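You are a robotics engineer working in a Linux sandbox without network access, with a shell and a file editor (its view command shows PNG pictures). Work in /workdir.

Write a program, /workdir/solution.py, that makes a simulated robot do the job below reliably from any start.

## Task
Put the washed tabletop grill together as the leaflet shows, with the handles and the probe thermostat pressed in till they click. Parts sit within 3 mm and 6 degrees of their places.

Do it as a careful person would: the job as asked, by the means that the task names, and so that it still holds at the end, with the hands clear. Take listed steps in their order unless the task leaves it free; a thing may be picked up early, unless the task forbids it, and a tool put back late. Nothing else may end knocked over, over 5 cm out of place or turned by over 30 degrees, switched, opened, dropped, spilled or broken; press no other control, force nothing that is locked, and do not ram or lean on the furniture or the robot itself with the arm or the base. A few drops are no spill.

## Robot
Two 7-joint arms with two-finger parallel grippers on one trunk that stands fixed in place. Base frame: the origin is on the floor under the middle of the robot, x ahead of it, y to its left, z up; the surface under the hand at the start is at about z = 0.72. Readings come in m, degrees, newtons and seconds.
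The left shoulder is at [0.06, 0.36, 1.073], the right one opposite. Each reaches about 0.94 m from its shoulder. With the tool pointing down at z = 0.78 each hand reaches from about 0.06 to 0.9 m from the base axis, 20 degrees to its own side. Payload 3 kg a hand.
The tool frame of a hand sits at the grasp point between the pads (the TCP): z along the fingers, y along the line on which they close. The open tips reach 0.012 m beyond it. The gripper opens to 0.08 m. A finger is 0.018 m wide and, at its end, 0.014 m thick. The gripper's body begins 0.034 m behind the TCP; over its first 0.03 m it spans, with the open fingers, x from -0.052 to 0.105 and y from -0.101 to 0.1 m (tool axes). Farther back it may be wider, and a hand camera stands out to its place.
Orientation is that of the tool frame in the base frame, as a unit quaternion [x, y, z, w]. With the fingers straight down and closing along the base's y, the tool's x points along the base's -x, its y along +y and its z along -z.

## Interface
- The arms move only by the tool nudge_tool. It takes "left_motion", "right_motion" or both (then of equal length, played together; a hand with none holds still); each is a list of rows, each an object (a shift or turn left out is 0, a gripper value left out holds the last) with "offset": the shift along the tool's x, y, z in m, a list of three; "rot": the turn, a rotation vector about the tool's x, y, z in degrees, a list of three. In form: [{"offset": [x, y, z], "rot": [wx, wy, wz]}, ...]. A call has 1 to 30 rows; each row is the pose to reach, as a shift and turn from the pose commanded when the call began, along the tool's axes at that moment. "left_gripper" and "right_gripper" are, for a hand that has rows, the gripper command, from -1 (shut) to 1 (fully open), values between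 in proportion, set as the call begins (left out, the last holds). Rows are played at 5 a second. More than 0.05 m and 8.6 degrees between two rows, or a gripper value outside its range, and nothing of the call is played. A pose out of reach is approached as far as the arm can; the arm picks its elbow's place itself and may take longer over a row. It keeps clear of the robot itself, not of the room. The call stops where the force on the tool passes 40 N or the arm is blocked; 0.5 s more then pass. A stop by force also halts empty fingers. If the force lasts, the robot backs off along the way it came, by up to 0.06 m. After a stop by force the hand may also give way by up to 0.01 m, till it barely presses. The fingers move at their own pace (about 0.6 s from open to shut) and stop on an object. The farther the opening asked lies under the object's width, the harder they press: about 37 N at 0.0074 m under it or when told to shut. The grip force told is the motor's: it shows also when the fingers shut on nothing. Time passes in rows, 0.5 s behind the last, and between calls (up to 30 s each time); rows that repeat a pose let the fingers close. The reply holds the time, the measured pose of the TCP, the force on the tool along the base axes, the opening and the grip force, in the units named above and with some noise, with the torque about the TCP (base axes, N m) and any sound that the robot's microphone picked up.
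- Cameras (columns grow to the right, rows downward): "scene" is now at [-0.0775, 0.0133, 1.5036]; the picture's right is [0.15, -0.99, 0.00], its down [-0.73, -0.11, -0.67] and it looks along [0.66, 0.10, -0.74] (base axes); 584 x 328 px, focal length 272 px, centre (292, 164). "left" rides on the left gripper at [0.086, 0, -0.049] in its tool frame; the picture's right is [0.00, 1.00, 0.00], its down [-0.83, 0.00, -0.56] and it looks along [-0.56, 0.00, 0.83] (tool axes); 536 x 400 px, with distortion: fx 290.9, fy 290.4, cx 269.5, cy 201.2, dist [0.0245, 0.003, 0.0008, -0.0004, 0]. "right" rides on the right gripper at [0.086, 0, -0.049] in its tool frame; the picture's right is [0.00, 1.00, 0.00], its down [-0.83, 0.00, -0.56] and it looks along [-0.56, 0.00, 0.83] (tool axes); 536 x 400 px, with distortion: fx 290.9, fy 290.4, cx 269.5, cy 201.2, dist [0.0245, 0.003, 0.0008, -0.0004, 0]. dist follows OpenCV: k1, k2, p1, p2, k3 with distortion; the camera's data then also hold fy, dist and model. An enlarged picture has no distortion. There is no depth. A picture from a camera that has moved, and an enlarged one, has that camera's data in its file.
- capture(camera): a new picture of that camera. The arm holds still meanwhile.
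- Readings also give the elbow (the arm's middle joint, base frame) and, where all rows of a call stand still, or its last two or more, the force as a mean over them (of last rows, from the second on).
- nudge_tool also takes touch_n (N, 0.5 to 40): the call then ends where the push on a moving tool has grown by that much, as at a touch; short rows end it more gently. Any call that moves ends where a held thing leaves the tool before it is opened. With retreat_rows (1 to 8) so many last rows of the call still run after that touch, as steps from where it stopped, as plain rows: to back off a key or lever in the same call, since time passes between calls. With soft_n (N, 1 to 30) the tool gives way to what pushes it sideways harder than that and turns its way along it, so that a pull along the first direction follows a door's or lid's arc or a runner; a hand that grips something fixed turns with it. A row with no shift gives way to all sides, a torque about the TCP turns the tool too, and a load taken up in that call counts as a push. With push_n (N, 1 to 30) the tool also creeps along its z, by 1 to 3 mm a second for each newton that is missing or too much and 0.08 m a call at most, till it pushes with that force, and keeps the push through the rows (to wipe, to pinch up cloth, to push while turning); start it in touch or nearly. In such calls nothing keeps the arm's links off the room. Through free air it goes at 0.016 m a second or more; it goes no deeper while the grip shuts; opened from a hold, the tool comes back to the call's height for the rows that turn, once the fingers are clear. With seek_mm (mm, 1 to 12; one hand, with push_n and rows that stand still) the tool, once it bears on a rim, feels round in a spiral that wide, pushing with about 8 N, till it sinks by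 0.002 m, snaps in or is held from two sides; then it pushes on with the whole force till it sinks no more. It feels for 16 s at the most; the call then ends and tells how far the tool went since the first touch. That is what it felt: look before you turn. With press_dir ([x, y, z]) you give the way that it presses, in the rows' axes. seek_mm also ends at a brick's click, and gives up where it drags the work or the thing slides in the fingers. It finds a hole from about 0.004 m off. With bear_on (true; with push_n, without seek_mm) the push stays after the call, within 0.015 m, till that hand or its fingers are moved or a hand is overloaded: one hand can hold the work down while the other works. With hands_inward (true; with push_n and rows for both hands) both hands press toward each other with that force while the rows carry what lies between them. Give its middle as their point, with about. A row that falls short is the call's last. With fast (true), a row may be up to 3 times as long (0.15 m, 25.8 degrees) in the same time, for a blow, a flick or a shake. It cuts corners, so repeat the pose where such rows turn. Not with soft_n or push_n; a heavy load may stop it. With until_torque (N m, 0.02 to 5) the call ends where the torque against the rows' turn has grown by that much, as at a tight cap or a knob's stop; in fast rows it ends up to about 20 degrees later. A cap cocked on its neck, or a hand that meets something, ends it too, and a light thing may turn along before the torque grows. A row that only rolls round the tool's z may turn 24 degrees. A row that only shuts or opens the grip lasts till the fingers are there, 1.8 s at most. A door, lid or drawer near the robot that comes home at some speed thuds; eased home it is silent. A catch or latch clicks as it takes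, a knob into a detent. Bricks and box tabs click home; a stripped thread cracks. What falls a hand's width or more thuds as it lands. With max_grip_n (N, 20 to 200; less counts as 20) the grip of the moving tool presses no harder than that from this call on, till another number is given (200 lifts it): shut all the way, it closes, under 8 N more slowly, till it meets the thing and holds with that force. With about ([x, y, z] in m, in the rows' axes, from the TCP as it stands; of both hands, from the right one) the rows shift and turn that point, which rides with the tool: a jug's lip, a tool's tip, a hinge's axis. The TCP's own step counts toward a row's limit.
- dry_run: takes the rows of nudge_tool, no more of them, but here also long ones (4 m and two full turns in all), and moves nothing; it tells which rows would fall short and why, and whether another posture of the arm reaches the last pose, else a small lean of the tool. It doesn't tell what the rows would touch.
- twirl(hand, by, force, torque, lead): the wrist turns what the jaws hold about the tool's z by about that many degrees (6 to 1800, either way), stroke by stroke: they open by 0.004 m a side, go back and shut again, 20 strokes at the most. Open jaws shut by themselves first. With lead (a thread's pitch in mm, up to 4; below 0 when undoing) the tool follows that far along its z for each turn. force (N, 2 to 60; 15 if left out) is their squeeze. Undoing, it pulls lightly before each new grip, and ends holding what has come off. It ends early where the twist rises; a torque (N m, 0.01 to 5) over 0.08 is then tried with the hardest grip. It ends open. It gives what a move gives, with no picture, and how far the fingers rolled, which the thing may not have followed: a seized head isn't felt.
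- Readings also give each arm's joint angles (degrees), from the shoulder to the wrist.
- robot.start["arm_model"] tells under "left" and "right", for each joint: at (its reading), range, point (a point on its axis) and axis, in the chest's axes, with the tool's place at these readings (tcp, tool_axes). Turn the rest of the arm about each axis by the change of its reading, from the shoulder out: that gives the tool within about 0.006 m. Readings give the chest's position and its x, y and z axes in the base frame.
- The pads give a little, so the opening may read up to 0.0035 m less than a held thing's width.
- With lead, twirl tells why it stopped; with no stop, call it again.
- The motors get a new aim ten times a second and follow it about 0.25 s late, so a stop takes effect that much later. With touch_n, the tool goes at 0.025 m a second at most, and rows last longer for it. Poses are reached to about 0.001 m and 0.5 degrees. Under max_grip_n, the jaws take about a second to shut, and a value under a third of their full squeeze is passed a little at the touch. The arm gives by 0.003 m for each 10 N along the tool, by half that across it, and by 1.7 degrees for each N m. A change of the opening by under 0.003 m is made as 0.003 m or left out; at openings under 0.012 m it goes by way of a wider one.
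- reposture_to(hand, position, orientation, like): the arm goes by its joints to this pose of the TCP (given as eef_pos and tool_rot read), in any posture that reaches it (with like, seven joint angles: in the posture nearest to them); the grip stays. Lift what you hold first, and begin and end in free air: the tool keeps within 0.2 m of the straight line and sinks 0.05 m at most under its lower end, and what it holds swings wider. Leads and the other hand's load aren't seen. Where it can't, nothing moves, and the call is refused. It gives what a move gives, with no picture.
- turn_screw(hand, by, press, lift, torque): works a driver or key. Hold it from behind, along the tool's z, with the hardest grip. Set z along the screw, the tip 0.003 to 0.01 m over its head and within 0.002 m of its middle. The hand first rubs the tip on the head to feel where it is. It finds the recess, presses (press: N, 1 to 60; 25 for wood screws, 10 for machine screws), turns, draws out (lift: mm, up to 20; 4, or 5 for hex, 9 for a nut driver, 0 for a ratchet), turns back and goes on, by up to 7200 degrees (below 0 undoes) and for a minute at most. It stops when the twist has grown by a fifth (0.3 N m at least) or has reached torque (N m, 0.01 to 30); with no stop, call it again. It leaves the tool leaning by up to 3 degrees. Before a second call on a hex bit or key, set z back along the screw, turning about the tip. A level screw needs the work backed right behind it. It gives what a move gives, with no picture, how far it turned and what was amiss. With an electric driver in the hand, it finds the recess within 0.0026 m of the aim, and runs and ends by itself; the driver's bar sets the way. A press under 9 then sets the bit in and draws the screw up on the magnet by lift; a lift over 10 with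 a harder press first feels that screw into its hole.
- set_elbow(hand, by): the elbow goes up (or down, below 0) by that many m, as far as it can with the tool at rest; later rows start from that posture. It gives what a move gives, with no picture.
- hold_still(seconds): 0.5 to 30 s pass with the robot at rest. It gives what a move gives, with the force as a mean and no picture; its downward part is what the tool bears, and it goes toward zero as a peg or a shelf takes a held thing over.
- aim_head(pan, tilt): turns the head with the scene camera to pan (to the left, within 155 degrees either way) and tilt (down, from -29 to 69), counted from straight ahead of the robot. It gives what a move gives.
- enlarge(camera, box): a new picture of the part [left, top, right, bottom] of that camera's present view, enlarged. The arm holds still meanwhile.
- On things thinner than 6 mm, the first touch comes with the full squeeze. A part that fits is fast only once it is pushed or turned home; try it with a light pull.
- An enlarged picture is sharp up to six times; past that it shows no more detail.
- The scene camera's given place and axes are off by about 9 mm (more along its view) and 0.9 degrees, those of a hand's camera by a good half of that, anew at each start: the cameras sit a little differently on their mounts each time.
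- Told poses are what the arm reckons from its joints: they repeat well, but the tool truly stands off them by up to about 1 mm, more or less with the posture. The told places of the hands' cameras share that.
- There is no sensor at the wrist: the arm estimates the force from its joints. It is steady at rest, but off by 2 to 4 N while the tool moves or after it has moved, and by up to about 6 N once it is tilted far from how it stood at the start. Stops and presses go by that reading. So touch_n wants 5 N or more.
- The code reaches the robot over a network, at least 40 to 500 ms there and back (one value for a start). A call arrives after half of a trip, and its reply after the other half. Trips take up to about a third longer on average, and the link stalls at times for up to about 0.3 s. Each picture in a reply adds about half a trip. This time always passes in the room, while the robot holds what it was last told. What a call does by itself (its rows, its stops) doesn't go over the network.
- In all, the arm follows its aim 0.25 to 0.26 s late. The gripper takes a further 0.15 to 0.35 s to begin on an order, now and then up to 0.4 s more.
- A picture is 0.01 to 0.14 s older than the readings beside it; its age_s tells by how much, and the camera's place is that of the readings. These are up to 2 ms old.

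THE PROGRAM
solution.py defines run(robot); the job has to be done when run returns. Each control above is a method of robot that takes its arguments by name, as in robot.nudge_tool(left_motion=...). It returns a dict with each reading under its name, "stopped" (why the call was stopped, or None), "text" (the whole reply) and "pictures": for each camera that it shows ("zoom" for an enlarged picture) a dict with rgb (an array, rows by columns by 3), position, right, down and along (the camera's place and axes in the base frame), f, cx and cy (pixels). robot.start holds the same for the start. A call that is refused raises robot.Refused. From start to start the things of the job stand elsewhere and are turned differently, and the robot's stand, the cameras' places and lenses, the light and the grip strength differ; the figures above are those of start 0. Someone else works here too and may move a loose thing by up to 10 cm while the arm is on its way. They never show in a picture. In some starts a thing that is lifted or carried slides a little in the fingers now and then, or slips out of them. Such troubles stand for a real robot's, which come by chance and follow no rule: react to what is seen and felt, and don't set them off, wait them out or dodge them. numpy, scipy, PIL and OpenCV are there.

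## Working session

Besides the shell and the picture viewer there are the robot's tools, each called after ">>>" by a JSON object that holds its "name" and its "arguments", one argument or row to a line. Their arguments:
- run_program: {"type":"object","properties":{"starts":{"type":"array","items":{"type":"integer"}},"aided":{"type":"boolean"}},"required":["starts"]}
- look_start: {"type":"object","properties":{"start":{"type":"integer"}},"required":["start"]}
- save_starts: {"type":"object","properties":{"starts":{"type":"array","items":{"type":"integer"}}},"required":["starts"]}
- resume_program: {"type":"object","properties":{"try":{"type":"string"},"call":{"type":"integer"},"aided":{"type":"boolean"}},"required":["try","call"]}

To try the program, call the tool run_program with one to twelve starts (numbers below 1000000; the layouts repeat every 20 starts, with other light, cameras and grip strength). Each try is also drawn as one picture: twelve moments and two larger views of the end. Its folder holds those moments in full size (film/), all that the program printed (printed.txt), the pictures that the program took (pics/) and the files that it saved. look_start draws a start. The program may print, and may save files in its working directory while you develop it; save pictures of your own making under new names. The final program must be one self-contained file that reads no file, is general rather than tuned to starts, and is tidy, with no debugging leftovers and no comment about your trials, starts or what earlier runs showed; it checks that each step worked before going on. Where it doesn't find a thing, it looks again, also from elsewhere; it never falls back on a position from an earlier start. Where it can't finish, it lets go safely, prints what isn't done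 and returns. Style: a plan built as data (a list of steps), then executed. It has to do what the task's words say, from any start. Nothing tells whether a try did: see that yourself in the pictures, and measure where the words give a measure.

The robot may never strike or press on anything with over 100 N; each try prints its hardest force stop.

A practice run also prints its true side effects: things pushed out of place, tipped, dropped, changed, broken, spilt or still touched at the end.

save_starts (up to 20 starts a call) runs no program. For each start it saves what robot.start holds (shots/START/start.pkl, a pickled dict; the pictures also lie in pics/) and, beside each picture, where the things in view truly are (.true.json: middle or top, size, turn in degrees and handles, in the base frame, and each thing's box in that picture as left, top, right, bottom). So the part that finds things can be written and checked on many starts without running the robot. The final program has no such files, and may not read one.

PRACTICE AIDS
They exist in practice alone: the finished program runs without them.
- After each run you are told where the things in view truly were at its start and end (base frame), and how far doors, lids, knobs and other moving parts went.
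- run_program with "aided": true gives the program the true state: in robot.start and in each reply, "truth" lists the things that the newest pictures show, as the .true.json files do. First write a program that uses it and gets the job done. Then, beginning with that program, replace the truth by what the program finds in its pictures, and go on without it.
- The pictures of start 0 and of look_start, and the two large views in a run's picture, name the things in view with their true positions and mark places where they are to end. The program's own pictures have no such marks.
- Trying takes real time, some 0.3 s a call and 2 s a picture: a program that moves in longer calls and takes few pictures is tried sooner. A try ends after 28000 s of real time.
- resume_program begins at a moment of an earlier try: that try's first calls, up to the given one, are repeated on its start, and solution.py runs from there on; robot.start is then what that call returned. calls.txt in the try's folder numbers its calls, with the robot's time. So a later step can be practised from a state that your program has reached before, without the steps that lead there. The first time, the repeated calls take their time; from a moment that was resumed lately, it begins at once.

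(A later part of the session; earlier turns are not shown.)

```bash
cd /workdir && cat src/h_planning.py src/j_plan.py
```

```text
# ------------------------------------------------------------------------------------------------------- planning

@dataclass
class Move:
    """One pick and place. The twins are the turns of the part under which the hold is meant at either end."""
    arm: Arm
    hold: Hold
    pick_twin: np.ndarray
    slack: float
    place: Place
    place_twin: np.ndarray

    @property
    def target(self):
        """The pose, in the housing's frame, at which the part arrives."""
        return self.place.pose @ self.place_twin @ self.hold.tip()


BACK_OFF = mm(z=-55)
SPOTS = [(-153, -110, 0), (-153, 0, 0), (-153, 110, 0), (-40, 340, 6), (-60, -330, 4), (90, -330, 4), (0, -480, 4)]


def ways_to_hold(bench, arms, part, pose, clear, slacks):
    """For each arm and hold that can be at a part with this pose: the cost, the twin and the slack that do best."""
    below = [(TOP, shift(*pose[:2, 3], apply(pose, part.kind.shape.frame)[:, 2].min())), *bench.stands]
    found = {}
    for arm, hold in itertools.product(arms, part.kind.holds):
        choices = []
        for twin, slack in itertools.product(part.kind.twins, slacks):
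            tool = pose @ twin @ hold.pose @ turn(x=slack)
            if tool[2, 2] < -0.4 and abs(tool[2, 1]) < 0.45:
                choices.append((arm.strain(tool) + (slack / 4) ** 2 / 2, tool, twin, slack))
        for cost, tool, twin, slack in sorted(choices, key=lambda choice: choice[0]):
            if cost >= found.get((arm, hold), [np.inf])[0]:
                break
            fingers = finger_shape(hold.opening)
            tipped = pose @ twin @ hold.tip() @ inv(pose @ twin) @ tool
            hands = [(shape, at) for shape in (fingers, PALM) for at in (tool, tool @ mm(z=-15), tool @ mm(z=-30))]
            hands += [(PALM, tipped)] * bool(hold.hang)
            if clear[2] == 0:
                hands += [(PALM, mm(*np.multiply(clear, share)) @ tool) for share in (0.25, 0.5, 0.75, 1)]
                hands += [(fingers, mm(*clear) @ tool), (part.kind.shape, mm(*clear) @ pose)]
            room = min(bench.room(hands, part, 5 * MM), room_between([(fingers, tool)], below) + 2 * MM) / MM
            if room > 0.3:
                cost += (5 - room) * 0.6 + arm.strain(tool @ BACK_OFF) / 2
                cost += arm.strain(mm(*clear) @ tipped) * (2 if hold.hang else 0.5)
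                if cost < found.get((arm, hold), [np.inf])[0]:
                    found[arm, hold] = cost, twin, slack
    return found


def stops_for(bench, part):
    """Free places where a part may be set down for another hold or for the other arm."""
    kind, shape = part.kind, part.kind.shape
    stops, poses = [], []
    if kind is HANDLE:
        stops = [Place(mm(0, y, 38), drop=6, guided=3.5) for y in (153, -153)]
    if kind is SIDE_GUARD:
        stops = [slot(mm(5, 129 * side, 44), -side) for side in (1, -1)]
    if kind is INSULATOR:
        poses += [bench.housing @ mm(-89, y, 62) for y in (70, -70)]
        poses += [bench.table @ mm(*spot) @ kind.rests[1] for spot in ((-165, -160, 0), (-165, 160, 0), (60, 350, 6))]
    elif not kind.sway:
        rest = shift(*-apply(kind.rests[-1], shape.middle)[:2]) @ kind.rests[-1]
        poses += [bench.table @ mm(*spot) @ yaw @ rest for spot in SPOTS for yaw in turns(0, 90, 180, 270)]
        if part.place is None and (rest[2, 2] > 0.9 or lean(part.pose) > 45):
            here = shift(*part.middle)
            poses += [here @ yaw @ inv(here) @ part.pose for yaw in turns(*range(30, 360, 30))]
    stops += [Place(inv(bench.housing) @ pose, guided=9) for pose in poses
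              if room_between([(shape, pose)], bench.holders + bench.stands) > 12 * MM]
    return [stop for stop in stops
            if bench.room([(shape, mm(*stop.clear) @ bench.housing @ stop.pose)], part) > 4 * MM
            and (stop.drop or stop.wall or bench.room([(shape, mm(z=7) @ bench.housing @ stop.pose)], part) > 4 * MM)]


def plan_moves(bench, arms, part, seat, stops):
    """The cheapest moves that bring a part to its seat, if need be by way of one or two stops, and their cost."""
    @functools.cache
    def placing(place):
        return ways_to_hold(bench, arms, part, mm(z=place.drop) @ bench.housing @ place.pose, place.clear, [0])

    def cheapest(sources, place):
        options = [(np.inf, [])]
        for cost, moves, picking in sources:
            for (arm, hold), (pick_cost, pick_twin, slack) in picking.items():
                if (arm, hold) in placing(place):
                    place_cost, place_twin, _ = placing(place)[arm, hold]
                    options.append((cost + 4 + hold.cost + pick_cost + place_cost,
                                    moves + [Move(arm, hold, pick_twin, slack, place, place_twin)]))
        return min(options, key=lambda option: option[0])

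    misses = bench.misses_at(part)
    picking = ways_to_hold(bench, arms, part, part.pose, (0, 0, 40), part.kind.slack)
    sources = [(0, [], {way: (cost + 6 * misses.count(way), *rest) for way, (cost, *rest) in picking.items()})]
    best = cheapest(sources, seat)
    for enough in (20, 45):
        if best[0] > enough:
            sources = [(*cheapest(sources, stop), placing(stop)) for stop in stops]
            best = min(best, cheapest(sources, seat), key=lambda option: option[0])
    return best


def plan_room(bench, arms, part, seat, other):
    """The move that takes another part out of the way between a part and its seat, or None if none helps."""
    def helps(pose):
        trial = copy.copy(bench)
        trial.parts = [each for each in bench.parts if each is not other] + [Part(other.kind, pose)]
        return plan_moves(trial, arms, part, seat, stops_for(trial, part))[0] < np.inf

    if not helps(shift(z=1.0) @ other.pose):
        return None
    plans = sorted((plan_moves(bench, arms, other, stop, []) for stop in stops_for(bench, other)), key=lambda p: p[0])
    moves = [moves[0] for _, moves in plans if moves]
    return next((move for move in moves if helps(bench.housing @ move.place.pose)), None)


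# ----------------------------------------------------------------------------------------------------------- plan

PLAN = [
    (CHUTE, Place(mm(-89, 0, 38), (0, 0, 22), drop=10, guided=8)),
    (REFLECTOR, Place(mm(0, 0, 38.2), (0, 0, 32))),
    *[(INSULATOR, Place(mm(x, y, 39.7), (0, 0, 19), drop=9.3)) for x in (55, -55) for y in (95, -95)],
    (ELEMENT, Place(mm(0, -74, 39.7), (0, 0, 30))),
    (PLATE, Place(mm(0, 0, 55.8), (0, 0, 22), within=2.4)),
    *[(HANDLE, Place(mm(0, y, 38), (0, 0, 22), guided=11, clicks=True)) for y in (153, -153)],
    *[(SIDE_GUARD, slot(mm(5, 129 * side, 44), -side)) for side in (1, -1)],
    (BACK_GUARD, slot(mm(89, 0, 44) @ turn(z=90), -1)),
    (WARMER, Place(mm(43, 0, 96), (0, 0, 28), guided=12, within=2.4)),
    (THERMOSTAT, socket(mm(-104, -88, 10), 45, guided=25, clicks=True)),
    (CUP, socket(mm(-72.3, 0, 10), 87, drop=2, guided=5, within=2.4)),
]


def run(robot):
    job, left_to_do = Job(robot), list(PLAN)
    try:
        job.get_bearings()
        job.survey([kind for kind, _ in PLAN])
        while left_to_do:
            job.carry_out(*left_to_do[0])
            left_to_do.pop(0)
    except (Trouble, robot.Refused) as trouble:
        print("Stopped, since %s. Not put in: %s." % (trouble, ", ".join(kind.name for kind, _ in left_to_do)))
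    job.withdraw()
```

```bash
cd /workdir && sed -n 1,290p src/i_job.py
```

```text
# --------------------------------------------------------------------------------------------------- getting about

class Pilot:
    """Moves the two arms about over the table."""

    def __init__(self, robot):
        self.robot = robot
        self.arms = Arm(robot, "right"), Arm(robot, "left")
        self.bench = None

    def travel(self, arm, pose, gap=None):
        """Takes a hand up, across at a height at which it clears everything, and down to a pose."""
        if pose is not arm.home:
            self.park(but=arm)
        speed = arm.load.kind.speed if arm.load else 1.0
        for height in min(arm.pose[2, 3], pose[2, 3]) + np.arange(0, 0.3, 0.015):
            path = arm.route(pose, height)
            if self.is_clear(arm, path, gap):
                break
        for leg in (path[:1], path[1:], [pose]):
            distance, angle = apart(arm.pose, leg[-1])
            if distance > 3 * MM or angle > 1:
                arm.move(*leg, speed=speed, gap=gap if len(leg) > 1 else None)
            if len(leg) > 1:
                arm.raise_elbow()
        if gap is not None and abs(arm.opening - gap) > 3:
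            arm.set_gap(gap)

    def is_clear(self, arm, path, gap):
        if self.bench is None:
            return True
        others = self.bench.bodies(arm.load) + [(SURROUNDINGS, self.bench.table), (TOP, self.bench.table @ mm(z=35))]
        for a, b in zip(path, path[1:]):
            step = as_step(inv(a) @ b)
            for share in np.linspace(0, 1, int(np.linalg.norm(step) / 0.03) + 2):
                if room_between(arm.bodies(a @ as_pose(step * share), gap), others, 12 * MM) < 12 * MM:
                    return False
        return True

    def park(self, but=None):
        for arm in self.arms:
            if arm is not but and apart(arm.pose, arm.home)[0] > 0.03:
                self.travel(arm, arm.home, OPEN)


# -------------------------------------------------------------------------------------------------------- looking

RIGHT_HAND_KINDS = [CUP, THERMOSTAT, ELEMENT, WARMER, HANDLE, CHUTE, INSULATOR]
AREAS = [((0.0, 0.38), 0.36, [PLATE, REFLECTOR]),           # middle, viewing distance, and the kinds likely there
         ((0.16, 0.0), 0.24, [BACK_GUARD, SIDE_GUARD]),
         ((0.0, -0.24), 0.32, RIGHT_HAND_KINDS),
         ((0.0, -0.46), 0.34, RIGHT_HAND_KINDS)]
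ANGLES = [(0, 22), (75, 22), (-75, 22), (40, 35), (-40, 35), (0, 42)]       # bearings and slants to look from
CALIBRATION_ANGLES = [(0, 15), (50, 30), (-60, 34), (-120, 34), (-180, 25), (0, 45), (25, 42), (-25, 42)]


def sight_housing(view, near, radius, grid, sweep, others=()):
    """The best fit of the housing within a radius of a pose and a sweep of turns."""
    poses = search(view, HOUSING, turn(z=heading(near)), near[:3, 3], radius, grid, sweep, keep=4)
    fits = [fit(HOUSING, pose, [view], spread(2 * grid, 2 * grid, 4, 0.6, 0.6, 1), others) for pose in poses]
    return max(fits, key=lambda found: found.score, default=Fit(near))


class Scout(Pilot):
    """Finds the housing and the parts."""

    def __init__(self, robot):
        super().__init__(robot)
        self.head = Camera(robot, "scene", np.eye(4))

    def look(self, arm, target, bearing, slant, distance, points=None):
        """A hand camera's picture of a target, or None where that viewpoint is awkward."""
        pose = arm.viewpoint(target, bearing, slant, distance)
        if arm.strain(pose) > 5 or self.bench.room(arm.bodies(pose, OPEN)) < 0.02:
            return None
        self.travel(arm, pose, OPEN)
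        return arm.picture(points)

    def inspect(self, centre, distance, points=None, first=0):
        """Two views of a spot from different sides, by whichever arm can take them."""
        views = []
        for arm in sorted(self.arms, key=lambda arm: np.linalg.norm(arm.points[0] - centre)):
            for bearing, slant in ANGLES[first:] + ANGLES[:first]:
                if len(views) < 2:
                    views += filter(None, [self.look(arm, centre, -bearing * arm.side, slant, distance, points)])
        return views

    def overview(self, points=None):
        view = self.head.picture(np.eye(4), points)
        view.blockers = [body for arm in self.arms for body in (arm.limbs(), *arm.bodies(arm.pose)[:2])]
        return view

    def find_housing(self):
        """The red housing's rough pose, from the head camera."""
        for pan, tilt in ((None, None), (0, 48), (25, 45), (-25, 45)):
            if pan is not None:
                self.head.place = View(self.robot.aim_head(pan=pan, tilt=tilt)["pictures"]["scene"]).told
            view = self.overview()
            red, green, blue = np.moveaxis(view.smooth, 2, 0)
            mask = ((red > 1.8 * green) & (red > 1.8 * blue) & (red > 40)).astype(np.uint8)
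            _, _, stats, centres = cv2.connectedComponentsWithStats(cv2.dilate(mask, np.ones((3, 3))))
            for blob in np.argsort(-stats[1:, cv2.CC_STAT_AREA])[:3] + 1:
                centre = view.ground(centres[blob], TABLE_HEIGHT + 0.04)[0]
                close = self.overview(around(centre, 0.2))
                found = sight_housing(close, shift(*centre[:2], TABLE_HEIGHT), 0.07, 2.5, 90)
                if found.score > 0.5:
                    return shift(*found.pose[:2, 3], TABLE_HEIGHT) @ turn(z=heading(found.pose))
        raise Trouble("the housing is not to be seen")

    def calibrate_hand(self, arm, housing, doubt):
        """Finds how a hand's camera truly sits; returns the housing's pose as it shows then, or None on failure."""
        centre = apply(housing, (0, 0, 0.05))
        ahead = np.degrees(np.arctan2(*(centre - arm.points[0])[1::-1]))
        for aside in (0, 20, -20):
            views, sightings, arm.camera.mount[:] = [], [], np.eye(4)
            for bearing, slant in CALIBRATION_ANGLES:
                bearing = ahead + aside + bearing * arm.side
                view = len(views) < 4 and self.look(arm, centre, bearing, slant, 0.3, around(centre, 0.17))
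                for level in (0, 12, -12) if view else ():
                    found = sight_housing(view, mm(z=level) @ housing, 0.05, 1.5, 8)
                    if found.score > 0.82:
                        views.append(view)
                        sightings.append(found.pose)
                        break
            if len(views) > 1:
                pad_view = arm.picture()
                pad_view.blockers = []
                pose, factor, strays = calibrate(pad_view, HOUSING, housing, doubt, views, sightings)
                if strays < 4 * MM:
                    arm.camera.focal_scale = factor
                    return pose
        return None

    def get_bearings(self):
        """Finds the housing, and by it how the three cameras truly sit."""
        self.park()
        sightings = [self.find_housing()]
        for _ in range(3):
            housing, doubt = sightings[-1], spread(20, 20, 3, 0.1, 0.1, 5)
            self.bench = Bench(housing)
            for arm in sorted(self.arms, key=lambda arm: np.linalg.norm(arm.points[0] - sightings[-1][:3, 3])):
                if housing is not None:
                    housing, doubt = self.calibrate_hand(arm, housing, doubt), spread(1, 1, 1, 0.1, 0.1, 0.15)
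            self.park()
            sightings.append(self.find_housing())
            if housing is not None and apart(*sightings[-2:])[0] < 12 * MM:
                break
        else:
            raise Trouble("the cameras cannot be calibrated")
        self.bench = Bench(housing)
        if apart(sightings[0], sightings[-1])[0] > 12 * MM:
            self.bench.table = sightings[0] @ inv(sightings[-1]) @ housing
        view = self.overview(around(apply(housing, HOUSING.middle), 0.17))
        found = sight_housing(view, housing, 0.05, 1.5, 8)
        found = fit(HOUSING, found.pose, [view], spread(6, 6, 6, 1, 1, 1))
        self.head.mount[:] = inv(view.told) @ housing @ inv(found.pose) @ view.pose

    def examine(self, kind, pose, but=None, doubt=None):
        """A closer look from two sides at a place where a part seems to be."""
        shape = kind.shape
        middle = apply(pose, shape.middle)
        views = self.inspect(middle, max(0.19, shape.size), np.vstack([apply(pose, shape.frame), around(middle, 0.05)]))
        if not views:
            return Fit(pose)
        doubt = spread(2.5, 2.5, 3, 3, 3, 3, upright_at(shape, pose)) if doubt is None else doubt
        return best_fit(shape, pose, views, doubt, 2.5, self.bench.bodies(but))

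    def recognise(self, kind, views, levels=(4,), doubtful=0):
        """Adds the missing parts of a kind that show in the views; so many doubtful places get a closer look."""
        bench, tried = self.bench, []
        fits = bench.candidates(kind, views, levels) if bench.missing(kind) else []
        for found in sorted(fits, key=lambda found: -found.score):
            middle = apply(found.pose, kind.shape.middle)
            if not bench.missing(kind) or found.score < 0.45:
                break
            if any(np.linalg.norm(middle - other) < 8 * MM for other in tried):
                continue
            if not bench.plausible(kind, found.pose, views):
                continue
            if found.score < 0.74:
                if len(tried) >= doubtful:
                    break
                tried.append(middle)
                found = bench.discount(kind, self.examine(kind, found.pose))
            if found.score > 0.68:
                bench.add(kind, found.pose)

    def survey(self, kinds):
        """Looks over the areas where parts of these kinds are likely to be."""
        seen = []
        for (x, y), distance, likely in AREAS:
            wanted = [kind for kind in likely if kind in kinds and self.bench.missing(kind)]
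            if wanted:
                views = self.inspect(apply(self.bench.table, (x, y, 0.01)), distance)
                seen += [(kind, views) for kind in wanted]
                for kind in wanted:
                    self.recognise(kind, views)
        for kind, views in seen:
            self.recognise(kind, views, doubtful=2)

    def retrace(self, part):
        """Looks from four sides round the spot where a part was lost, and takes the best that fits for it."""
        bench, kind, levels = self.bench, part.kind, self.bench.levels_at(part.middle)
        spot = np.r_[part.middle[:2], bench.table[2, 3] + max(np.mean(levels), 20) * MM]
        views = self.inspect(spot, 0.3) + self.inspect(spot, max(0.22, 0.9 * kind.shape.size), first=3)
        for other in bench.neighbours(part, 0.09) if views else []:
            found = bench.refit(other, views)
            if found.score > 0.7 and found.views > 1:
                other.pose = found.pose
        fits = [bench.refit(Part(kind, pose), views) for other, pose, _ in bench.haunts if other is kind and views]
        fits = [found for found in fits if found.views > 1 and bench.plausible(kind, found.pose, views)]
        if not any(found.score > 0.8 for found in fits):
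            fits += bench.fallen(part, views, levels + [20])
            resting = [] if kind.sway else bench.candidates(kind, views[:2], levels)
            fits += [bench.polish(kind, found.pose, views) for found in resting if found.score > 0.5]
        fits = [found for found in fits if bench.plausible(kind, found.pose, views)]
        found = max(fits, key=lambda found: found.score, default=Fit(part.pose))
        if found.score > 0.68 - 0.04 * min(part.sought, 2):
            bench.add(kind, found.pose)
        part.sought += 1

    def find(self, kind):
        """Sees to it that a loose part of the kind is known: looks where one was lost, and then ever more widely."""
        bench = self.bench
        lost = [part for part in bench.lost if part.kind is kind]
        for part in lost:
            if bench.missing(kind):
                self.retrace(part)
        if not bench.loose(kind) and not (kind.sway and lost):
            self.survey([kind])
            last = lost[0].middle if lost else bench.housing[:3, 3]
            spots = [apply(bench.table, (x, y, 0.02)) for x in (-0.11, 0.11) for y in np.arange(-0.5, 0.55, 0.2)]
            for spot in sorted(spots, key=lambda spot: np.linalg.norm(spot - last)):
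                if not bench.loose(kind):
                    self.recognise(kind, self.inspect(spot, 0.27, first=1), bench.levels_at(spot), doubtful=2)
        if not bench.loose(kind):
            raise Trouble("no %s is to be found" % kind.name)

    def follow_housing(self, newest=None):
        """A view from the head; by it, the housing and what is seated in it are followed if they have moved."""
        bench = self.bench
        view = self.overview(apply(bench.housing, around((-0.02, 0, 0.06), 0.19)))
        others = bench.bodies()[1:]
        found = fit(HOUSING, bench.housing, [view], spread(1.5, 1.5, 0.1, 0.02, 0.02, 0.5), others)
        if found.score < 0.55 and found.count > 150:
            found = max(found, sight_housing(view, bench.housing, 0.12, 2.0, 60, others), key=lambda f: f.score)
        if found.score >= 0.55 and found.count > 150:
            for part in bench.parts:
                if part.seated or part is newest:
                    part.pose = found.pose @ inv(bench.housing) @ part.pose
            bench.housing = found.pose
        return view

    def close_view(self, arm, part, place, mend):
        """A hand camera's picture of a part at a place.

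        mend is the small shift that makes the hand's told pose agree with the housing. It is improved by what shows
        of the housing, applied to the view, and returned with it.
        """
        bench, shape = self.bench, part.kind.shape
        points = np.vstack([apply(pose, shape.frame) for pose in (part.pose, bench.housing @ place.pose)])
        view = arm.picture(np.vstack([points, around(points.mean(0), 0.06)]))
        doubt = spread(0.8, 0.8, 0.6, 0.1, 0.1, 0.1, inv(bench.housing) @ arm.pose)
        found = fit(HOUSING, inv(mend) @ bench.housing, [view], doubt, bench.bodies()[1:])
        if found.score > 0.6:
            mend = bench.housing @ inv(found.pose)
        view.told, view.tool = mend @ view.told, mend @ view.tool
        return view, mend


# ------------------------------------------------------------------------------------------------------- handling

class Job(Scout):
    """Carries out the steps of the plan."""

    def __init__(self, robot):
        super().__init__(robot)
        self.origin = None          # the pose from which the held part was taken, and the shift that freed it
        self.placings = []          # each place at which a part has been let go

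    def take(self, part, move):
        bench, arm, hold, shape = self.bench, move.arm, move.hold, part.kind.shape
        part.pose = part.pose @ move.pick_twin
        tool = part.pose @ hold.pose @ turn(x=move.slack)
        self.travel(arm, tool @ BACK_OFF, hold.opening)
        housing = bench.housing
        self.follow_housing()
        if apart(housing, bench.housing)[0] > 8 * MM:
            raise Trouble("the housing has been moved")
        enough = 0.55 if bench.misses_at(part) else 0.72
```

```bash
cd /workdir && sed -n 290,560p src/i_job.py
```

```text
        enough = 0.55 if bench.misses_at(part) else 0.72
        bench.misses.append((part.kind, part.middle, arm, hold))
        view = arm.picture(np.vstack([apply(part.pose, shape.frame), around(tool[:3, 3], 0.04)]))
        found = bench.refit(part, [view])
        if found.score < enough:
            raise Lost(part, "is not where it was")
        part.pose = found.pose
        tool = part.pose @ hold.pose @ turn(x=move.slack)
        arm.settle(tool @ mm(z=-32))
        depth = part.kind.reach_down
        touched = arm.feel(tool @ mm(z=-8), 7, 4, expected=0) or arm.feel(tool @ mm(z=depth), 5, expected=depth + 2)
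        if (inv(tool) @ arm.pose)[2, 3] < -3.5 * MM:
            raise Lost(part, "is not free to be grasped")
        if touched:
            arm.move(arm.pose @ mm(z=-1), speed=0.1)
        if part.kind.sway and move.slack:
            most = np.radians(part.kind.sway)
            angle = np.clip((tool @ inv(hold.pose))[2, 1], -most, most) - part.pose[2, 1]
            arm.go(shift(*-part.pose[:3, 1] * angle * (hold.pose[2, 3] - 15 * MM)) @ arm.pose, speed=0.05)
        arm.set_gap(0)
        if not max(hold.width - 3.6, 0.7) < arm.opening < hold.width + 3 + abs(move.slack) / 4:
            raise Lost(part, "did not come between the fingers as it should")
        bench.misses.pop()
        bench.leave(part)
        arm.load, arm.hold, arm.grip, part.seated = part, hold, inv(hold.pose), False
        self.origin = arm.pose @ arm.grip, self.way_out(part.place) if part.place else mm(z=30)
        arm.swing(arm.pose, 0, 1)
        if arm.feel(self.origin[1] @ arm.pose, 14, stride=4):
            bench.misses.append((part.kind, part.middle, arm, hold))
            arm.load = None
            raise Lost(part, "is stuck")

    def way_out(self, place):
        return shift(*self.bench.housing[:3, :3] @ place.clear * MM)

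    def measure_grip(self, part, move, mend, grip, pitch=1.2):
        """Measures how a part lies in the fingers, where it is expected as grip says, to within a pitch in degrees."""
        arm, overview = move.arm, self.follow_housing()
        view, mend[:] = self.close_view(arm, part, move.place, mend)
        doubt = spread(1.2, 0.7, 1.5, 0.7, pitch, 0.5, inv(grip))
        found = best_fit(part.kind.shape, view.tool @ grip, [view, overview], doubt, (4, 2, 4, 3, 7, 3),
                         self.bench.bodies(part), view.tool @ arm.grip)
        if found.score < 0.5:
            raise Trouble("the %s cannot be made out in the fingers" % part.kind.name)
        arm.grip = inv(view.tool) @ found.pose

    def show_face(self, part, move, mend, hover):
        """Measures a guard that the cameras would see edge on, while its face is turned towards the head."""
        arm, here = move.arm, shift(*hover[:3, 3])
        towards = unit(self.head.place[:3, 3] - hover[:3, 3])
        poses = [mm(z=8) @ here @ turn(z=angle) @ inv(here) @ hover for angle in (0, 20, -20, 40, -40, 60, -60)]
        poses = [pose for pose in poses if abs((pose @ arm.grip)[:3, 1] @ towards) > 0.3 and arm.strain(pose) < 15]
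        if poses:
            self.travel(arm, poses[0])
            self.measure_grip(part, move, mend, arm.grip)

    def line_up(self, part, move, mend, aside):
        """Brings the held part exactly before its place; returns the tool's pose at which it will be in there."""
        bench, arm, place = self.bench, move.arm, move.place
        target = shift(*place.pose[:3, :3] @ mm(*aside)[:3, 3]) @ move.target
        grip, pitch = (arm.grip, 0.3) if place.wall else (inv(move.hold.pose), 1.2)
        for _ in range(4):
            self.measure_grip(part, move, mend, grip, pitch)
            goal = mm(z=place.drop) @ inv(mend) @ bench.housing @ target @ inv(arm.grip)
            before = self.way_out(place) @ goal
            distance, angle = apart(arm.pose, before)
            if arm.solve(goal) is None:
                raise Trouble("the %s has turned too far in the fingers" % part.kind.name)
            if distance > 40 * MM:
                self.travel(arm, mm(z=22) @ before)
            elif distance > 10 * MM:
                arm.move(mm(z=(arm.pose[2, 3] - before[2, 3]) / MM) @ before, speed=0.3)
            arm.settle(before)
            if distance < 4 * MM and angle < 2.5:
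                break
        if place.clear[2] == 0:
            goal = self.level_with_table(arm, place, goal)
        return goal

    def level_with_table(self, arm, place, goal):
        """Sets the height at which a part goes in from the front by touching the table with it."""
        height = place.pose[2, 3] + place.drop * MM
        if arm.feel(shift(z=-height - 4 * MM) @ arm.pose, 5, expected=7):
            goal = shift(z=np.clip(arm.pose[2, 3] + height - goal[2, 3], -4 * MM, 4 * MM)) @ goal
        arm.settle(self.way_out(place) @ goal)
        return goal

    def insert(self, arm, place, goal, seek):
        """Feels the held part into its place; returns whether it has got so far that the hand may let go."""
        inward = -unit(self.way_out(place)[:3, 3])

        def short():
            return (goal[:3, 3] - arm.pose[:3, 3]) @ inward / MM

        arm.clicked = False
        if arm.hold.hang:
            arm.feel(goal, 8, stride=2)
            goal = arm.swing(goal, 1, 0)
            arm.feel(mm(z=-5) @ goal, 5)
            return True
        arm.feel(shift(*inward * (0 if place.drop and place.clear[2] else 6 * MM)) @ goal, 8, stride=2)
        if place.clear[2] == 0 and not place.clicks and short() > 1:
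            arm.feel(shift(*inward * 5 * MM) @ goal, 11)
        if seek and short() > place.guided:
            arm.seek(inward, 8)
        if short() > place.guided:
            return False
        if place.wall:
            self.lean_on_wall(arm, place)
        return not place.clicks or self.press_home(arm, inward, goal)

    def lean_on_wall(self, arm, place):
        """Leans a guard a little on one wall of its slot, in which it would otherwise tip farther to either side."""
        seat = self.bench.housing @ place.pose
        leaning = mm(0, 1.7 * place.wall, 14.5) @ turn(x=-1.3 * place.wall) @ mm(z=-14)
        arm.go(seat @ leaning @ inv(seat) @ arm.pose, speed=0.04)

    def press_home(self, arm, inward, goal):
        """Presses the held part in, ever harder, till it clicks; without a click, a light pull tells if it is fast."""
        for force, depth in ((16, 6), (25, 8), (30, 11), (35, 16)):
            if not arm.clicked and not arm.feel(shift(*inward * depth * MM) @ goal, force):
                arm.move(shift(*inward * -2 * MM) @ arm.pose, speed=0.05)
        return arm.clicked or bool(arm.feel(shift(*inward * -8 * MM) @ arm.pose, 6))

    def put(self, part, move):
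        arm, place, mend = move.arm, move.place, np.eye(4)
        self.bench.haunts.append((part.kind, self.bench.housing @ place.pose, place))
        part.place = None
        if place.clear[2] == 0:
            self.travel(arm, mm(z=95) @ self.bench.housing @ move.target @ inv(arm.grip))
            _, mend = self.close_view(arm, part, place, mend)
        for count, aside in enumerate(place.tries):
            hover = mm(z=place.drop + 22) @ self.way_out(place) @ self.bench.housing @ move.target @ inv(arm.grip)
            if place.wall:
                self.show_face(part, move, mend, hover)
            if place.wall or not count:
                self.travel(arm, hover)
            goal = self.line_up(part, move, mend, aside or ())
            part.place = place
            if self.insert(arm, place, goal, seek=aside is None):
                self.let_go(arm)
                self.placings.append(place)
                part.pose = self.bench.housing @ place.pose @ move.place_twin
                return self.verify(arm, part, mend)
            arm.feel(self.way_out(place) @ goal, 14, stride=4)
            part.place = None
        raise Trouble("the %s does not go into its place" % part.kind.name)

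    def let_go(self, arm):
        arm.load = None
        if arm.squeezes and arm.opening > 0.6:
            arm.set_gap(arm.opening + 9)
        arm.move(arm.pose @ BACK_OFF, speed=0.4)

    def verify(self, arm, part, mend):
        """Measures a part that has just been put down; returns whether it sits in its place."""
        shape, overview = part.kind.shape, self.follow_housing(part)
        view, _ = self.close_view(arm, part, part.place, mend)
        doubt = spread(*part.place.play)
        found = best_fit(shape, part.pose, [view, overview], doubt, 3, self.bench.bodies(part))
        if found.score < 0.55 or not self.is_at(part, found.pose):
            self.park()
            self.follow_housing(part)
            first, found = found, self.examine(part.kind, part.pose, part, doubt)
            if found.score < first.score - 0.15:
                found = first
            if found.score < 0.7:
                found = max(found, self.examine(part.kind, first.pose, part), key=lambda found: found.score)
        if part.place.clicks and arm.clicked and (found.score < 0.55 or apart(found.pose, part.pose)[0] < 7 * MM):
            return True
        if found.score < 0.55:
            raise Lost(part, "has not stayed in its place")
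        sits = self.is_at(part, found.pose)
        if not (sits and part.place.wall):
            part.pose = found.pose
        return sits

    def is_at(self, part, pose):
        """Whether a measured pose agrees with the one that a part has in its place."""
        shape = part.kind.shape
        outward = unit(self.way_out(part.place)[:3, 3])
        proud = (apply(pose, shape.frame) - apply(part.pose, shape.frame)) @ outward
        aside = np.linalg.norm(apply(pose, shape.middle) - part.middle)
        within = min(part.place.within + 0.5 * (self.placings.count(part.place) - 1), 4)
        return proud.max() < 4.5 * MM and aside < within * MM and apart(pose, part.pose)[1] < 6

    def put_back(self, arm):
        """Takes the held part back to where it came from, or failing that sets it down where the hand is."""
        part, (pose, way_out) = arm.load, self.origin
        tool = pose @ arm.hold.tip() @ inv(arm.grip)
        try:
            self.travel(arm, mm(z=10) @ way_out @ tool)
            if not arm.feel(way_out @ tool, 6, stride=3) and not arm.feel(tool, 7, stride=2, expected=4):
                arm.feel(mm(z=-5) @ arm.swing(tool, 1, 0), 6)
        except Trouble:
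            if arm.load:
                arm.feel(mm(z=-200) @ arm.pose, 6, stride=3)
        finally:
            self.bench.lose(part)

    def recover(self, arm):
        """Frees a hand after a trouble, and sees whether the housing has kept its place."""
        if arm.load:
            self.put_back(arm)
        self.let_go(arm)
        self.park()
        self.follow_housing()

    def choose(self, kind, seat):
        """The next move by which a part of the kind gets to a seat, and the part that is moved in it."""
        bench = self.bench
        self.find(kind)
        loose = bench.loose(kind)
        for parts, with_stops in itertools.product((list(filter(bench.is_urgent, loose)), loose), (False, True)):
            plans = [(*plan_moves(bench, self.arms, part, seat, stops_for(bench, part) if with_stops else []), part)
                     for part in parts]
            cost, moves, part = min(plans, key=lambda plan: plan[0], default=(np.inf, [], None))
            if cost < (np.inf if with_stops else 20):
                return part, moves[0]
        for other in bench.neighbours(loose[0], 0.2)[:3] if bench.misses_at(loose[0]) else []:
            move = plan_room(bench, self.arms, loose[0], seat, other)
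            if move:
                return other, move
        bench.misses.append((kind, loose[0].middle, None, None))
        raise Lost(loose[0], "cannot be brought to its place by either hand")

    def attempt(self, kind, seat):
        """One pick and place on the way to a seat; returns whether a part sits there after it."""
        arm = None
        try:
            part, move = self.choose(kind, seat)
            arm = move.arm
            self.take(part, move)
            part.seated = self.put(part, move) and move.place is seat
            return part.seated
        except Trouble as trouble:
            if isinstance(trouble, Lost):
                self.bench.lose(trouble.part)
            if arm:
                self.recover(arm)
            raise

    def carry_out(self, kind, seat):
        """Brings a part of the kind to its seat, whatever comes between, or raises the last trouble."""
        last, told = Trouble("the %s does not sit in its place" % kind.name), []
        for _ in range(14):
            try:
                if self.attempt(kind, seat):
                    return
            except Trouble as trouble:
                last, told = trouble, told + [str(trouble)]
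                if told.count(told[-1]) > (6 if isinstance(trouble, Lost) else 2):
                    break
        raise last

    def withdraw(self):
        """Sets down what a hand still holds, and takes both hands away."""
        for arm in self.arms:
            try:
                if arm.load:
                    self.recover(arm)
                self.park(but=self.arms[arm is self.arms[0]])
            except (Trouble, self.robot.Refused) as trouble:
                print("The %s hand is not clear, since %s." % (arm.name, trouble))
```

```bash
cd /workdir && cat exp/trace.py; cat tmp/x.py; echo ------; cat tmp/x2.py; echo -----; cat exp/fd3.py
```

```text
# ---- development tracing
import pickle, time, sys, traceback, base64
from PIL import Image, ImageDraw
np.set_printoptions(precision=2,suppress=True,linewidth=200)
def log(*a): print(*a,file=open("log.txt","a"))
def rel(A,B): s=as_step(inv(A)@B); return np.r_[s[:3]*1000,np.degrees(s[3:])].round(1)
class Proxy:
    def __init__(s,r): s._r=r; s.n=0; s.start=r.start; s.Refused=r.Refused; s.t=0
    def __getattr__(s,name):
        def call(**k):
            s.n+=1; out=getattr(s._r,name)(**k); s.t=out.get('time',s.t)
            extra=[l for l in out['text'].split('\n') if any(w in l.lower() for w in('sound','heard','click','thud'))]
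            if extra: log('   #%d SOUND'%s.n,extra)
            return out
        return call
G={}
def who(d=2):
    f=sys._getframe(d); names=[]
    while f and len(names)<3: names.append(f.f_code.co_name); f=f.f_back
    return '<'.join(names)
_play=Arm.play
def play(s,poses,gap=None,**o):
    st=_play(s,poses,gap,**o); opt={k:v for k,v in o.items()}
    log('   #%d t%.0f %s %s n%d'%(G['r'].n,G['r'].t,s.name[0],who(),len(poses)),'g%s'%gap if gap is not None else '',opt or '','err',rel(poses[-1],s.pose),'F',s.force,'gap',s.opening.__round__(1),'q',s.angles.round().astype(int) if len(poses)>8 else '',(st or '')[:100].replace('the force on the tool changed by as much as was asked','TOUCH').split('; the comm')[0], s.reply['text'][:400].split('\n')[0] if 'seek_mm' in o else '')
    return st
Arm.play=play
def overlay(view,items,others=()):
    im=cv2.resize(view.rgb,None,fx=1.5,fy=1.5,interpolation=cv2.INTER_CUBIC)
    for shape,pose in items:
        e=Edges(view,shape,pose,3,others)
        if not e.count: continue
        o,c=e.nearest(1.2)
        for p,oo,cc in zip(e.pixels,o,c):
            q=(p+.5)*1.5-.5; cv2.circle(im,(int(q[0]*16),int(q[1]*16)),14,(0,255,0) if cc>.3 and abs(oo)<1.3 else (255,0,255),-1,cv2.LINE_AA,4)
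    return im
def pack(v): return dict(rgb=v.rgb,f=v.focal,cx=v.centre[0]+.5,cy=v.centre[1]+.5,position=v.pose[:3,3],right=v.pose[:3,0],down=v.pose[:3,1],along=v.pose[:3,2],tool=getattr(v,'tool',None),blockers=[(b.planes,b.frame,p) for b,p in v.blockers])
KINDS=[v for v in list(globals().values()) if isinstance(v,Kind)]
def sname(shape): return 'housing' if shape is HOUSING else next((k.name for k in KINDS if k.shape is shape),'?')
_fit=fit
def fit(shape,pose,views,doubt,others=()):
    f=_fit(shape,pose,views,doubt,others); w=sys._getframe(1).f_code.co_name
    if w=='best_fit': w=sys._getframe(2).f_code.co_name
    if w not in('candidates','<listcomp>','<genexpr>','sight_housing','sight_pads'):
        G['k']=G.get('k',0)+1; tag='f%03d_%s_%s'%(G['k'],w,sname(shape).split()[-1])
        each=[_fit(shape,f.pose,[v],spread(*[.001]*6),others) for v in views] if len(views)>1 else []
        log('  FIT',tag,'%.2f/%d'%(f.score,f.count),' '.join('%.2f/%d'%(e.score,e.count) for e in each),'moved',rel(pose,f.pose),'in housing',rel(G['job'].bench.housing,f.pose) if G['job'].bench else '')
        pickle.dump(dict(shape=sname(shape),pose=pose,found=f.pose,views=[pack(v) for v in views],doubt=doubt,others=[(sname(s),p) for s,p in others]),open(tag+'.pkl','wb'))
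        if shape is not HOUSING or f.score<.6:
            ims=[overlay(v,[(shape,f.pose)],others) for v in views]; h=max(i.shape[0] for i in ims)
            Image.fromarray(np.hstack([np.pad(i,((0,h-i.shape[0]),(0,0),(0,0))) for i in ims])).save(tag+'.jpg',quality=85)
    return f
_rec=Scout.recognise
def recognise(s,kind,views,*a,**k):
    t=time.time(); b=s.bench; n=len(b.parts)
    for v in views:
        if not hasattr(v,'saved'): G['v']=v.saved=G.get('v',0)+1; pickle.dump(pack(v),open('v%02d.pkl'%G['v'],'wb'))
    if not b.missing(kind): return
    out=_rec(s,kind,views,*a,**k)
    log('  RECOGNISE',kind.name,'v',[v.saved for v in views],[rel(b.housing,p.pose) for p in b.parts[n:]],'missing',b.missing(kind),'scores',G.pop('cand',''),'%.0fs'%(time.time()-t))
    return out
Scout.recognise=recognise
_cand=Bench.candidates
def candidates(s,*a):
    out=_cand(s,*a); best=[]
    for f in out:
        if all(np.linalg.norm(apply(f.pose,a[0].shape.middle)-apply(g.pose,a[0].shape.middle))>.008 for g in best): best.append(f)
    G['cand']=[round(float(f.score),2) for f in best[:a[0].count+2]]; return out
Bench.candidates=candidates
def state(job):
    b=job.bench; seats=[p[1] for p in PLAN]
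    return dict(housing=b.housing,table=b.table,parts=[(p.kind.name,p.pose,p.seated,seats.index(p.place) if p.place in seats else None) for p in b.parts],holders=[(sname(s),p) for s,p in b.holders],
        cams=[(c.place,c.mount,c.focal_scale) for c in(job.arms[1].camera,job.arms[0].camera,job.head)],start=G['start'],k=G.get('k',0))
def kind_of(n): return next(k for k in KINDS if k.name==n)
def restore(robot,st):
    robot.start=st['start']; G['start']=st['start']; G['k']=st['k']
    for c in st['start']['pictures'].values(): c['rgb']=np.zeros(c['shape'],'u1')
    job=Job(robot); job.bench=Bench(st['table']); job.bench.housing=st['housing']
    job.bench.parts=[Part(kind_of(n),p,None if i is None else PLAN[i][1],s) for n,p,s,i in st['parts']]; job.bench.holders=[(kind_of(n).shape,p) for n,p in st['holders']]
    for c,(pl,m,f) in zip((job.arms[1].camera,job.arms[0].camera,job.head),st['cams']): c.place,c.mount[:],c.focal_scale=pl,m,f
    r=robot.hold_still(seconds=.5)
    for a in job.arms: a.reply=r
    for c in st['start']['pictures'].values(): del c['rgb']
    return job
_take=Job.take
def take(s,part,move):
    log(' TAKE',part.kind.name,move.arm.name,'hold',part.kind.holds.index(move.hold),'slack',move.slack,'at',rel(s.bench.housing,part.pose),'to',rel(np.eye(4),move.place.pose))
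    return _take(s,part,move)
Job.take=take
_recover=Job.recover
def recover(s,arm):
    log(' TROUBLE',repr(sys.exc_info()[1]),'call',G['r'].n); Image.fromarray(s.overview().rgb).save('trouble%04d.jpg'%G['r'].n); return _recover(s,arm)
Job.recover=recover
_choose=Job.choose
def choose(s,kind,seat):
    try: return _choose(s,kind,seat)
    except Trouble as e: log(' TROUBLE(choose)',repr(e),'call',G['r'].n); G['c']=G.get('c',0)+1; pickle.dump(state(s),open('stateC%d.pkl'%G['c'],'wb')); raise
Job.choose=choose
_is_at=Job.is_at
def is_at(s,part,pose):
    ok=_is_at(s,part,pose); log('  ISAT',ok,rel(part.pose,pose)); return ok
Job.is_at=is_at
_insert=Job.insert
def insert(s,arm,place,goal,seek):
    ok=_insert(s,arm,place,goal,seek); log('  INSERT',ok,'off',((arm.pose[:3,3]-goal[:3,3])/MM).round(1),'clicked',arm.clicked); return ok
Job.insert=insert
_do=Job.carry_out
def do(s,kind,seat):
    i=next(i for i,p in enumerate(PLAN) if p[1] is seat)
    log('STEP',i,kind.name,'call',G['r'].n,'t %.0f'%G['r'].t,'real %.0f'%(time.time()-G['t0'])); pickle.dump(state(s),open('state%02d.pkl'%i,'wb'))
    return _do(s,kind,seat)
Job.carry_out=do
_init=Job.__init__
def init(s,robot): _init(s,robot); G['job']=s
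Job.__init__=init
_run=run
def run(robot):
    G['t0']=time.time(); robot=G['r']=Proxy(robot)
    try:
        if RESUME:
            st=pickle.loads(base64.b64decode(RESUME)); job=restore(robot,st); robot.n=st['call']+1; main(job,st['step'])
        else:
            G['start']={k:v for k,v in robot.start.items() if k not in('truth','pictures')}
            G['start']['pictures']={c:{**{k:v for k,v in p.items() if k!='rgb'},'shape':p['rgb'].shape} for c,p in robot.start['pictures'].items()}
            _run(robot)
    except Exception as e:
        log(traceback.format_exc()); print('EXC',repr(e)[:150])
    log('END t %.0f real %.0f calls %d'%(robot.t,time.time()-G['t0'],robot.n))
def main(job,step):
    for kind,seat in PLAN[step:STOP]: job.carry_out(kind,seat)
    job.withdraw()
RESUME=None; STOP=None
LIMIT=4200
_att=Job.attempt
def attempt(s,kind,seat):
    if time.time()-G['t0']>LIMIT: raise G['r'].Refused('DEV time limit')
    return _att(s,kind,seat)
Job.attempt=attempt
def truth_now(job,words=('',)):
    ts=job.robot.capture(camera='scene').get('truth',[]); H=[t for t in ts if 'housing' in t['name']]
    if not H: return ''
    H=H[0]; a=np.radians(H['yaw']+90); c,s_=np.cos(a),np.sin(a); out=[]
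    for t in ts:
        if any(w in t['name'] for w in words):
            d=(np.array(t['centre'])-H['centre'])*1000; out.append('%s(%.0f,%.0f,%.0f|%.0f,%s)'%(t['name'].replace(' ','_'),c*d[0]+s_*d[1],-s_*d[0]+c*d[1],d[2]+31,t['yaw']-H['yaw']-90,t['tilt']))
    return ' '.join(out)
_wd=Job.withdraw
def withdraw(s):
    _wd(s); log('TRUTH',truth_now(s))
Job.withdraw=withdraw
from exp.fd3 import *
def why(job,part):
    B=job.bench; kind=part.kind; print(kind.name,rel(B.housing,part.pose),[(rel(part.pose,q.pose)[:4]) for q in B.neighbours(part,.02)])
    for arm in job.arms:
        s=''
        for i,h in enumerate(kind.holds):
            best=None
            for t in kind.twins:
              for sl in kind.slack:
                tool=part.pose@t@h.pose@turn(x=sl)
                if tool[2,2]>-.4 or abs(tool[2,1])>.45: continue
                names=[('H',(HOUSING,B.housing)),('S',(SURROUNDINGS,B.table)),('T',(TOP,B.table))]+[('st',x) for x in B.stands]+[(p.kind.name[:4],p.body) for p in B.parts if p is not part]
                r=min((room_between([(sh,tool),(sh,tool@mm(z=-20))],[b])*1000,hn+'/'+nm2) for nm2,b in names for hn,sh in(('f',finger_shape(h.opening)),('p',PALM)))
                if best is None or r>best[0]: best=r,sl,arm.strain(tool)
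            if best: s+=' %d:%.1f%s,s%d,%.0f'%(i,*best[0],best[1],best[2])
        print('  ',s); 
        if kind.sway: break
for d in drops():
    if d['tag'] in sys.argv[1:]:
        job,part=job_for(d); job.retrace(part); job.arms=job.arms[::-1] if d['K'].sway else job.arms; why(job,job.bench.parts[-1])
------
from exp.plan1 import *
from exp.mc import seat_before
# for each layout: which leg holds can stand a handle in a lug, and can a lying handle at each spot be brought home
for n in eval(sys.argv[1]):
    job=bench_of(n); seat_before(job,8); B=job.bench; hs=B.loose(HANDLE); B.stands=[(STAND,h.pose) for h in hs]; p=hs[0]; s='%d'%n
    for y in(153,-153):
        w=ways_to_hold(B,job.arms,p,mm(z=6)@B.housing@mm(0,y,38),(0,0,25),[0])
        s+=' | '+' '.join('%s%d:%.0f'%(a.name[0],HANDLE.holds.index(h),c[0]) for (a,h),c in w.items() if HANDLE.holds.index(h)>2)
    print(s,flush=True)
-----
from exp.fd import *
import dev
class Rb: pass
def job_for(d):
    n=int(d['tag'].split(':')[0]); rb=Rb(); rb.start=pickle.load(open(f'shots/{n%20}/start.pkl','rb')); job=Job(rb); B=job.bench=bench_for(d); K=d['K']
    vs=[d['views'][:2],d['views'][2:]]; job.inspect=lambda *a,**k: vs.pop(0)
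    part=Part(K,d['origin']); B.parts.append(part); B.leave(part); part.pose=d['last']; B.lose(part)
    return job,part
if __name__=='__main__':
    for d in drops(sys.argv[1]):
        if d['t'] and eval(sys.argv[2]):
            job,part=job_for(d); B=job.bench; t=time.time(); n=len(B.parts); job.retrace(part); t=time.time()-t; s='none'
            if len(B.parts)>n:
                p=B.parts[-1]; s='e%.0f t%.0f'%(err(d,p.pose),tilt(p.pose)); seat=next(q for k,q in PLAN if k is d['K'])
                c,ms=plan_moves(B,job.arms,p,seat,[])
                if c>20: c,ms=plan_moves(B,job.arms,p,seat,stops_for(B,p))
                s+=' plan %.0f '%c+'+'.join('%s%d%s'%(m.arm.name[0],p.kind.holds.index(m.hold),'s%d'%m.slack if m.slack else '') for m in ms)
            print('%6s t%-3s %s  %.0fs'%(d['tag'],d['t']['tilt'],s,t),flush=True)
```

```bash
cd /workdir && cat exp/plan1.py | head -70; cat exp/mc.py; cat exp/fd.py | head -40
```

```text
from dev import *
from exp.truth import truth
import time
class Rb: pass
import os; LEAN=float(os.environ.get("LEAN",4))
def bench_of(n):
    rb=Rb(); rb.start=pickle.load(open(f'shots/{n}/start.pkl','rb')); job=Job(rb); T=truth(n)
    h=[t for t in T if t['name']=='grill housing'][0]['centre']; B=job.bench=Bench(shift(h[0],h[1],.72))
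    for k in {p[0].name:p[0] for p in PLAN}.values():
        for t in T:
            if t['name']!=k.name: continue
            r=k.rests[1] if k is INSULATOR and t['centre'][2]<.73 else np.eye(4)
            p=shift(*t['centre'])@turn(z=t["yaw"]+(0 if "guard" in k.name else 90))@r@shift(*-k.shape.middle)
            if k.sway: p=p@mm(z=-30)@mm(z=30)@turn(x=LEAN)
            if k is PLATE: p[2,3]=.726
            if k is HANDLE: p[2,3]=.727
            if r[2,2]<.5: p[2,3]=.729
            B.parts.append(Part(k,p))
        if k is THERMOSTAT and B.missing(k): B.parts.append(Part(k,B.housing@mm(-95,-235,6)))
    job.find=lambda k:None
    return job
def step(job,kind,seat):
    B=job.bench; s=[]
    for _ in range(5):
        try: part,m=job.choose(kind,seat)
        except Trouble: s.append('FAIL'); part=sorted(B.loose(kind),key=lambda p:p.pose[0,3])[0]; break
        tool=part.pose@m.pick_twin@m.hold.pose@turn(x=m.slack); t2=mm(z=m.place.drop)@B.housing@m.place.pose@m.place_twin@m.hold.pose
        c=max(m.arm.strain(tool),m.arm.strain(t2))
        s.append('%s%d%s%s'%(m.arm.name[0],kind.holds.index(m.hold),'s%d'%m.slack if m.slack else '','(%.0f)'%c if c>3 else ''))
        part.pose=B.housing@m.place.pose@m.place_twin
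        if m.place is seat: break
    part.pose=B.housing@seat.pose; part.seated=True
    return '+'.join(s)
def one(n):
    job=bench_of(n); s='%2d'%n; t0=time.time()
    for kind,seat in PLAN: s+=' %s:%s'%(kind.name.split()[-1][:3],step(job,kind,seat) if job.bench.loose(kind) else 'none')
    return s+' %.0fs'%(time.time()-t0)
if __name__=='__main__':
    from multiprocessing import Pool
    for r in Pool(2).imap(one,eval(sys.argv[1])): print(r)
def why(n,k):
    job=bench_of(n); B=job.bench
    for kind,seat in PLAN[:k]: step(job,kind,seat)
    kind,seat=PLAN[k]; explain(job,sorted(B.loose(kind),key=lambda p:p.pose[0,3])[0],seat)
def explain(job,part,seat):
    B=job.bench; kind=part.kind
    print('==',kind.name,(part.pose[:3,3]-B.housing[:3,3])*1000,heading(part.pose))
    for nm,pose,slacks in(('pick',part.pose,kind.slack),('place',mm(z=seat.drop)@B.housing@seat.pose,[0])):
        for arm in job.arms:
            s=''
            for i,h in enumerate(kind.holds):
                o=[(arm.strain(pose@t@h.pose@turn(x=sl))+abs(sl)/4,pose@t@h.pose@turn(x=sl)) for t in kind.twins for sl in slacks if (pose@t@h.pose)[2,2]<-.55]
                if not o: continue
                c,tool=min(o,key=lambda x:x[0])
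                names=[('hous',(HOUSING,B.housing)),('surr',(SURROUNDINGS,B.table))]+[(p.kind.name[-5:],p.body) for p in B.parts if p is not part]
                r=min((room_between([(sh,tool)],[b])*1000,hn+'/'+nm2) for nm2,b in names for hn,sh in(('f',finger_shape(h.opening)),('p',PALM)))
                s+=' %d:%.0f,%.0f%s'%(i,c,r[0],r[1] if r[0]<2 else '')
                if np.isinf(c) and len(kind.holds)<4: s+=str(arm.solve(tool))
            print('  ',nm,arm.name[0],s)
def from_state(f):
    st=pickle.load(open(f,'rb')); n=int(f.split('start')[1].split('/')[0]); rb=Rb(); rb.start=pickle.load(open(f'shots/{n%20}/start.pkl','rb')); job=Job(rb)
    K={k.name:k for k,_ in PLAN}; B=job.bench=Bench(st['table']); B.housing=st['housing']
    B.parts=[Part(K[n],p,None if i is None else PLAN[i][1],s) for n,p,s,i in st['parts']]; B.holders=[(K[n].shape,p) for n,p in st['holders']]
    job.find=lambda k:None
    return job
# Monte Carlo: a loose part moved by up to 10 cm; can the planner bring it to its seat?
from exp.plan1 import *
def seat_before(job,i):
    B=job.bench
    for kind,seat in PLAN[:i]:
        if not B.loose(kind): continue
        p=B.loose(kind)[0]
        if kind in(CHUTE,INSULATOR,HANDLE) and lean(p.pose)<20: B.holders.append(p.body)
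        p.pose,p.place,p.seated=B.housing@seat.pose,seat,True
def moved(n,i,seed):
    rng=np.random.default_rng(seed); job=bench_of(n); seat_before(job,i); B=job.bench; kind,seat=PLAN[i]
    if not B.loose(kind): return None,None
    p=B.loose(kind)[0]; p0=p.pose
    for _ in range(200):
        a=rng.uniform(0,6.28); r=rng.uniform(.03,.1); here=shift(*p.middle) if _==0 else here
        p.pose=shift(r*np.cos(a),r*np.sin(a))@here@turn(z=rng.uniform(-30,30))@inv(here)@p0
        m=apply(inv(B.table),p.middle)
        if room_between([p.body],B.bodies(p)+B.holders+[(SURROUNDINGS,B.table)])>8*MM and -.19<m[0]<.22 and abs(m[1])<.57: return job,p
    return None,None
if __name__=='__main__':
  for i in eval(sys.argv[1]):
    bad=[];tot=0;t=time.time()
    for n in eval(sys.argv[2]):
        for seed in range(int(sys.argv[3])):
            job,p=moved(n,i,seed+100*n)
            if job is None: continue
            at=apply(inv(job.bench.table),p.middle)*1000; tot+=1
            for q in job.bench.loose(PLAN[i][0]):
                if q is not p: q.seated=True
            s=step(job,*PLAN[i])
            if 'FAIL' in s:
                job,p=moved(n,i,seed+100*n); job.bench.misses.append((p.kind,p.middle,None,None))
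                for q in job.bench.loose(PLAN[i][0]):
                    if q is not p: q.seated=True
                try: job.choose(*PLAN[i])
                except Trouble: bad.append('%d/%d(%.0f,%.0f)'%(n,seed,*at[:2]))
    print(PLAN[i][0].name,len(bad),'of',tot,'%.0fs'%(time.time()-t),' '.join(bad),flush=True)
# offline finder test on the drop survey
from exp.drops import *
import time
def bench_for(d):
    st=d['state']; B=Bench(st['table']); B.housing=st['housing']; K={k.name:k for k,_ in PLAN}
    B.parts=[Part(K[n],p) for n,p,s,i in st['parts']]; B.holders=[(K[n].shape,p) for n,p in st['holders']]
    return B
def tilt(p): return np.degrees(np.arccos(p[2,2]))
def err(d,pose): return np.linalg.norm(apply(pose,d['K'].shape.middle)-d['t']['centre'])*1000
def show(d,fs,n=3):
    best=[]
    for f in fs:
        if all(np.linalg.norm(apply(f.pose,d['K'].shape.middle)-apply(g.pose,d['K'].shape.middle))>.008 for g in best): best.append(f)
    return ' | '.join('%.2f a%.2f e%.0f t%.0f'%(f.score,f.all_round,err(d,f.pose),tilt(f.pose)) for f in best[:n])
def base(d):
    B=bench_for(d); t=time.time(); fs=B.candidates(d['K'],d['views'][:2],(4,))
    return '%6s t%-3s %s  %.0fs'%(d['tag'],d['t']['tilt'],show(d,fs),time.time()-t)
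if __name__=='__main__':
    for d in drops(sys.argv[1]):
        if d['t'] and eval(sys.argv[2]): print(base(d),flush=True)
```

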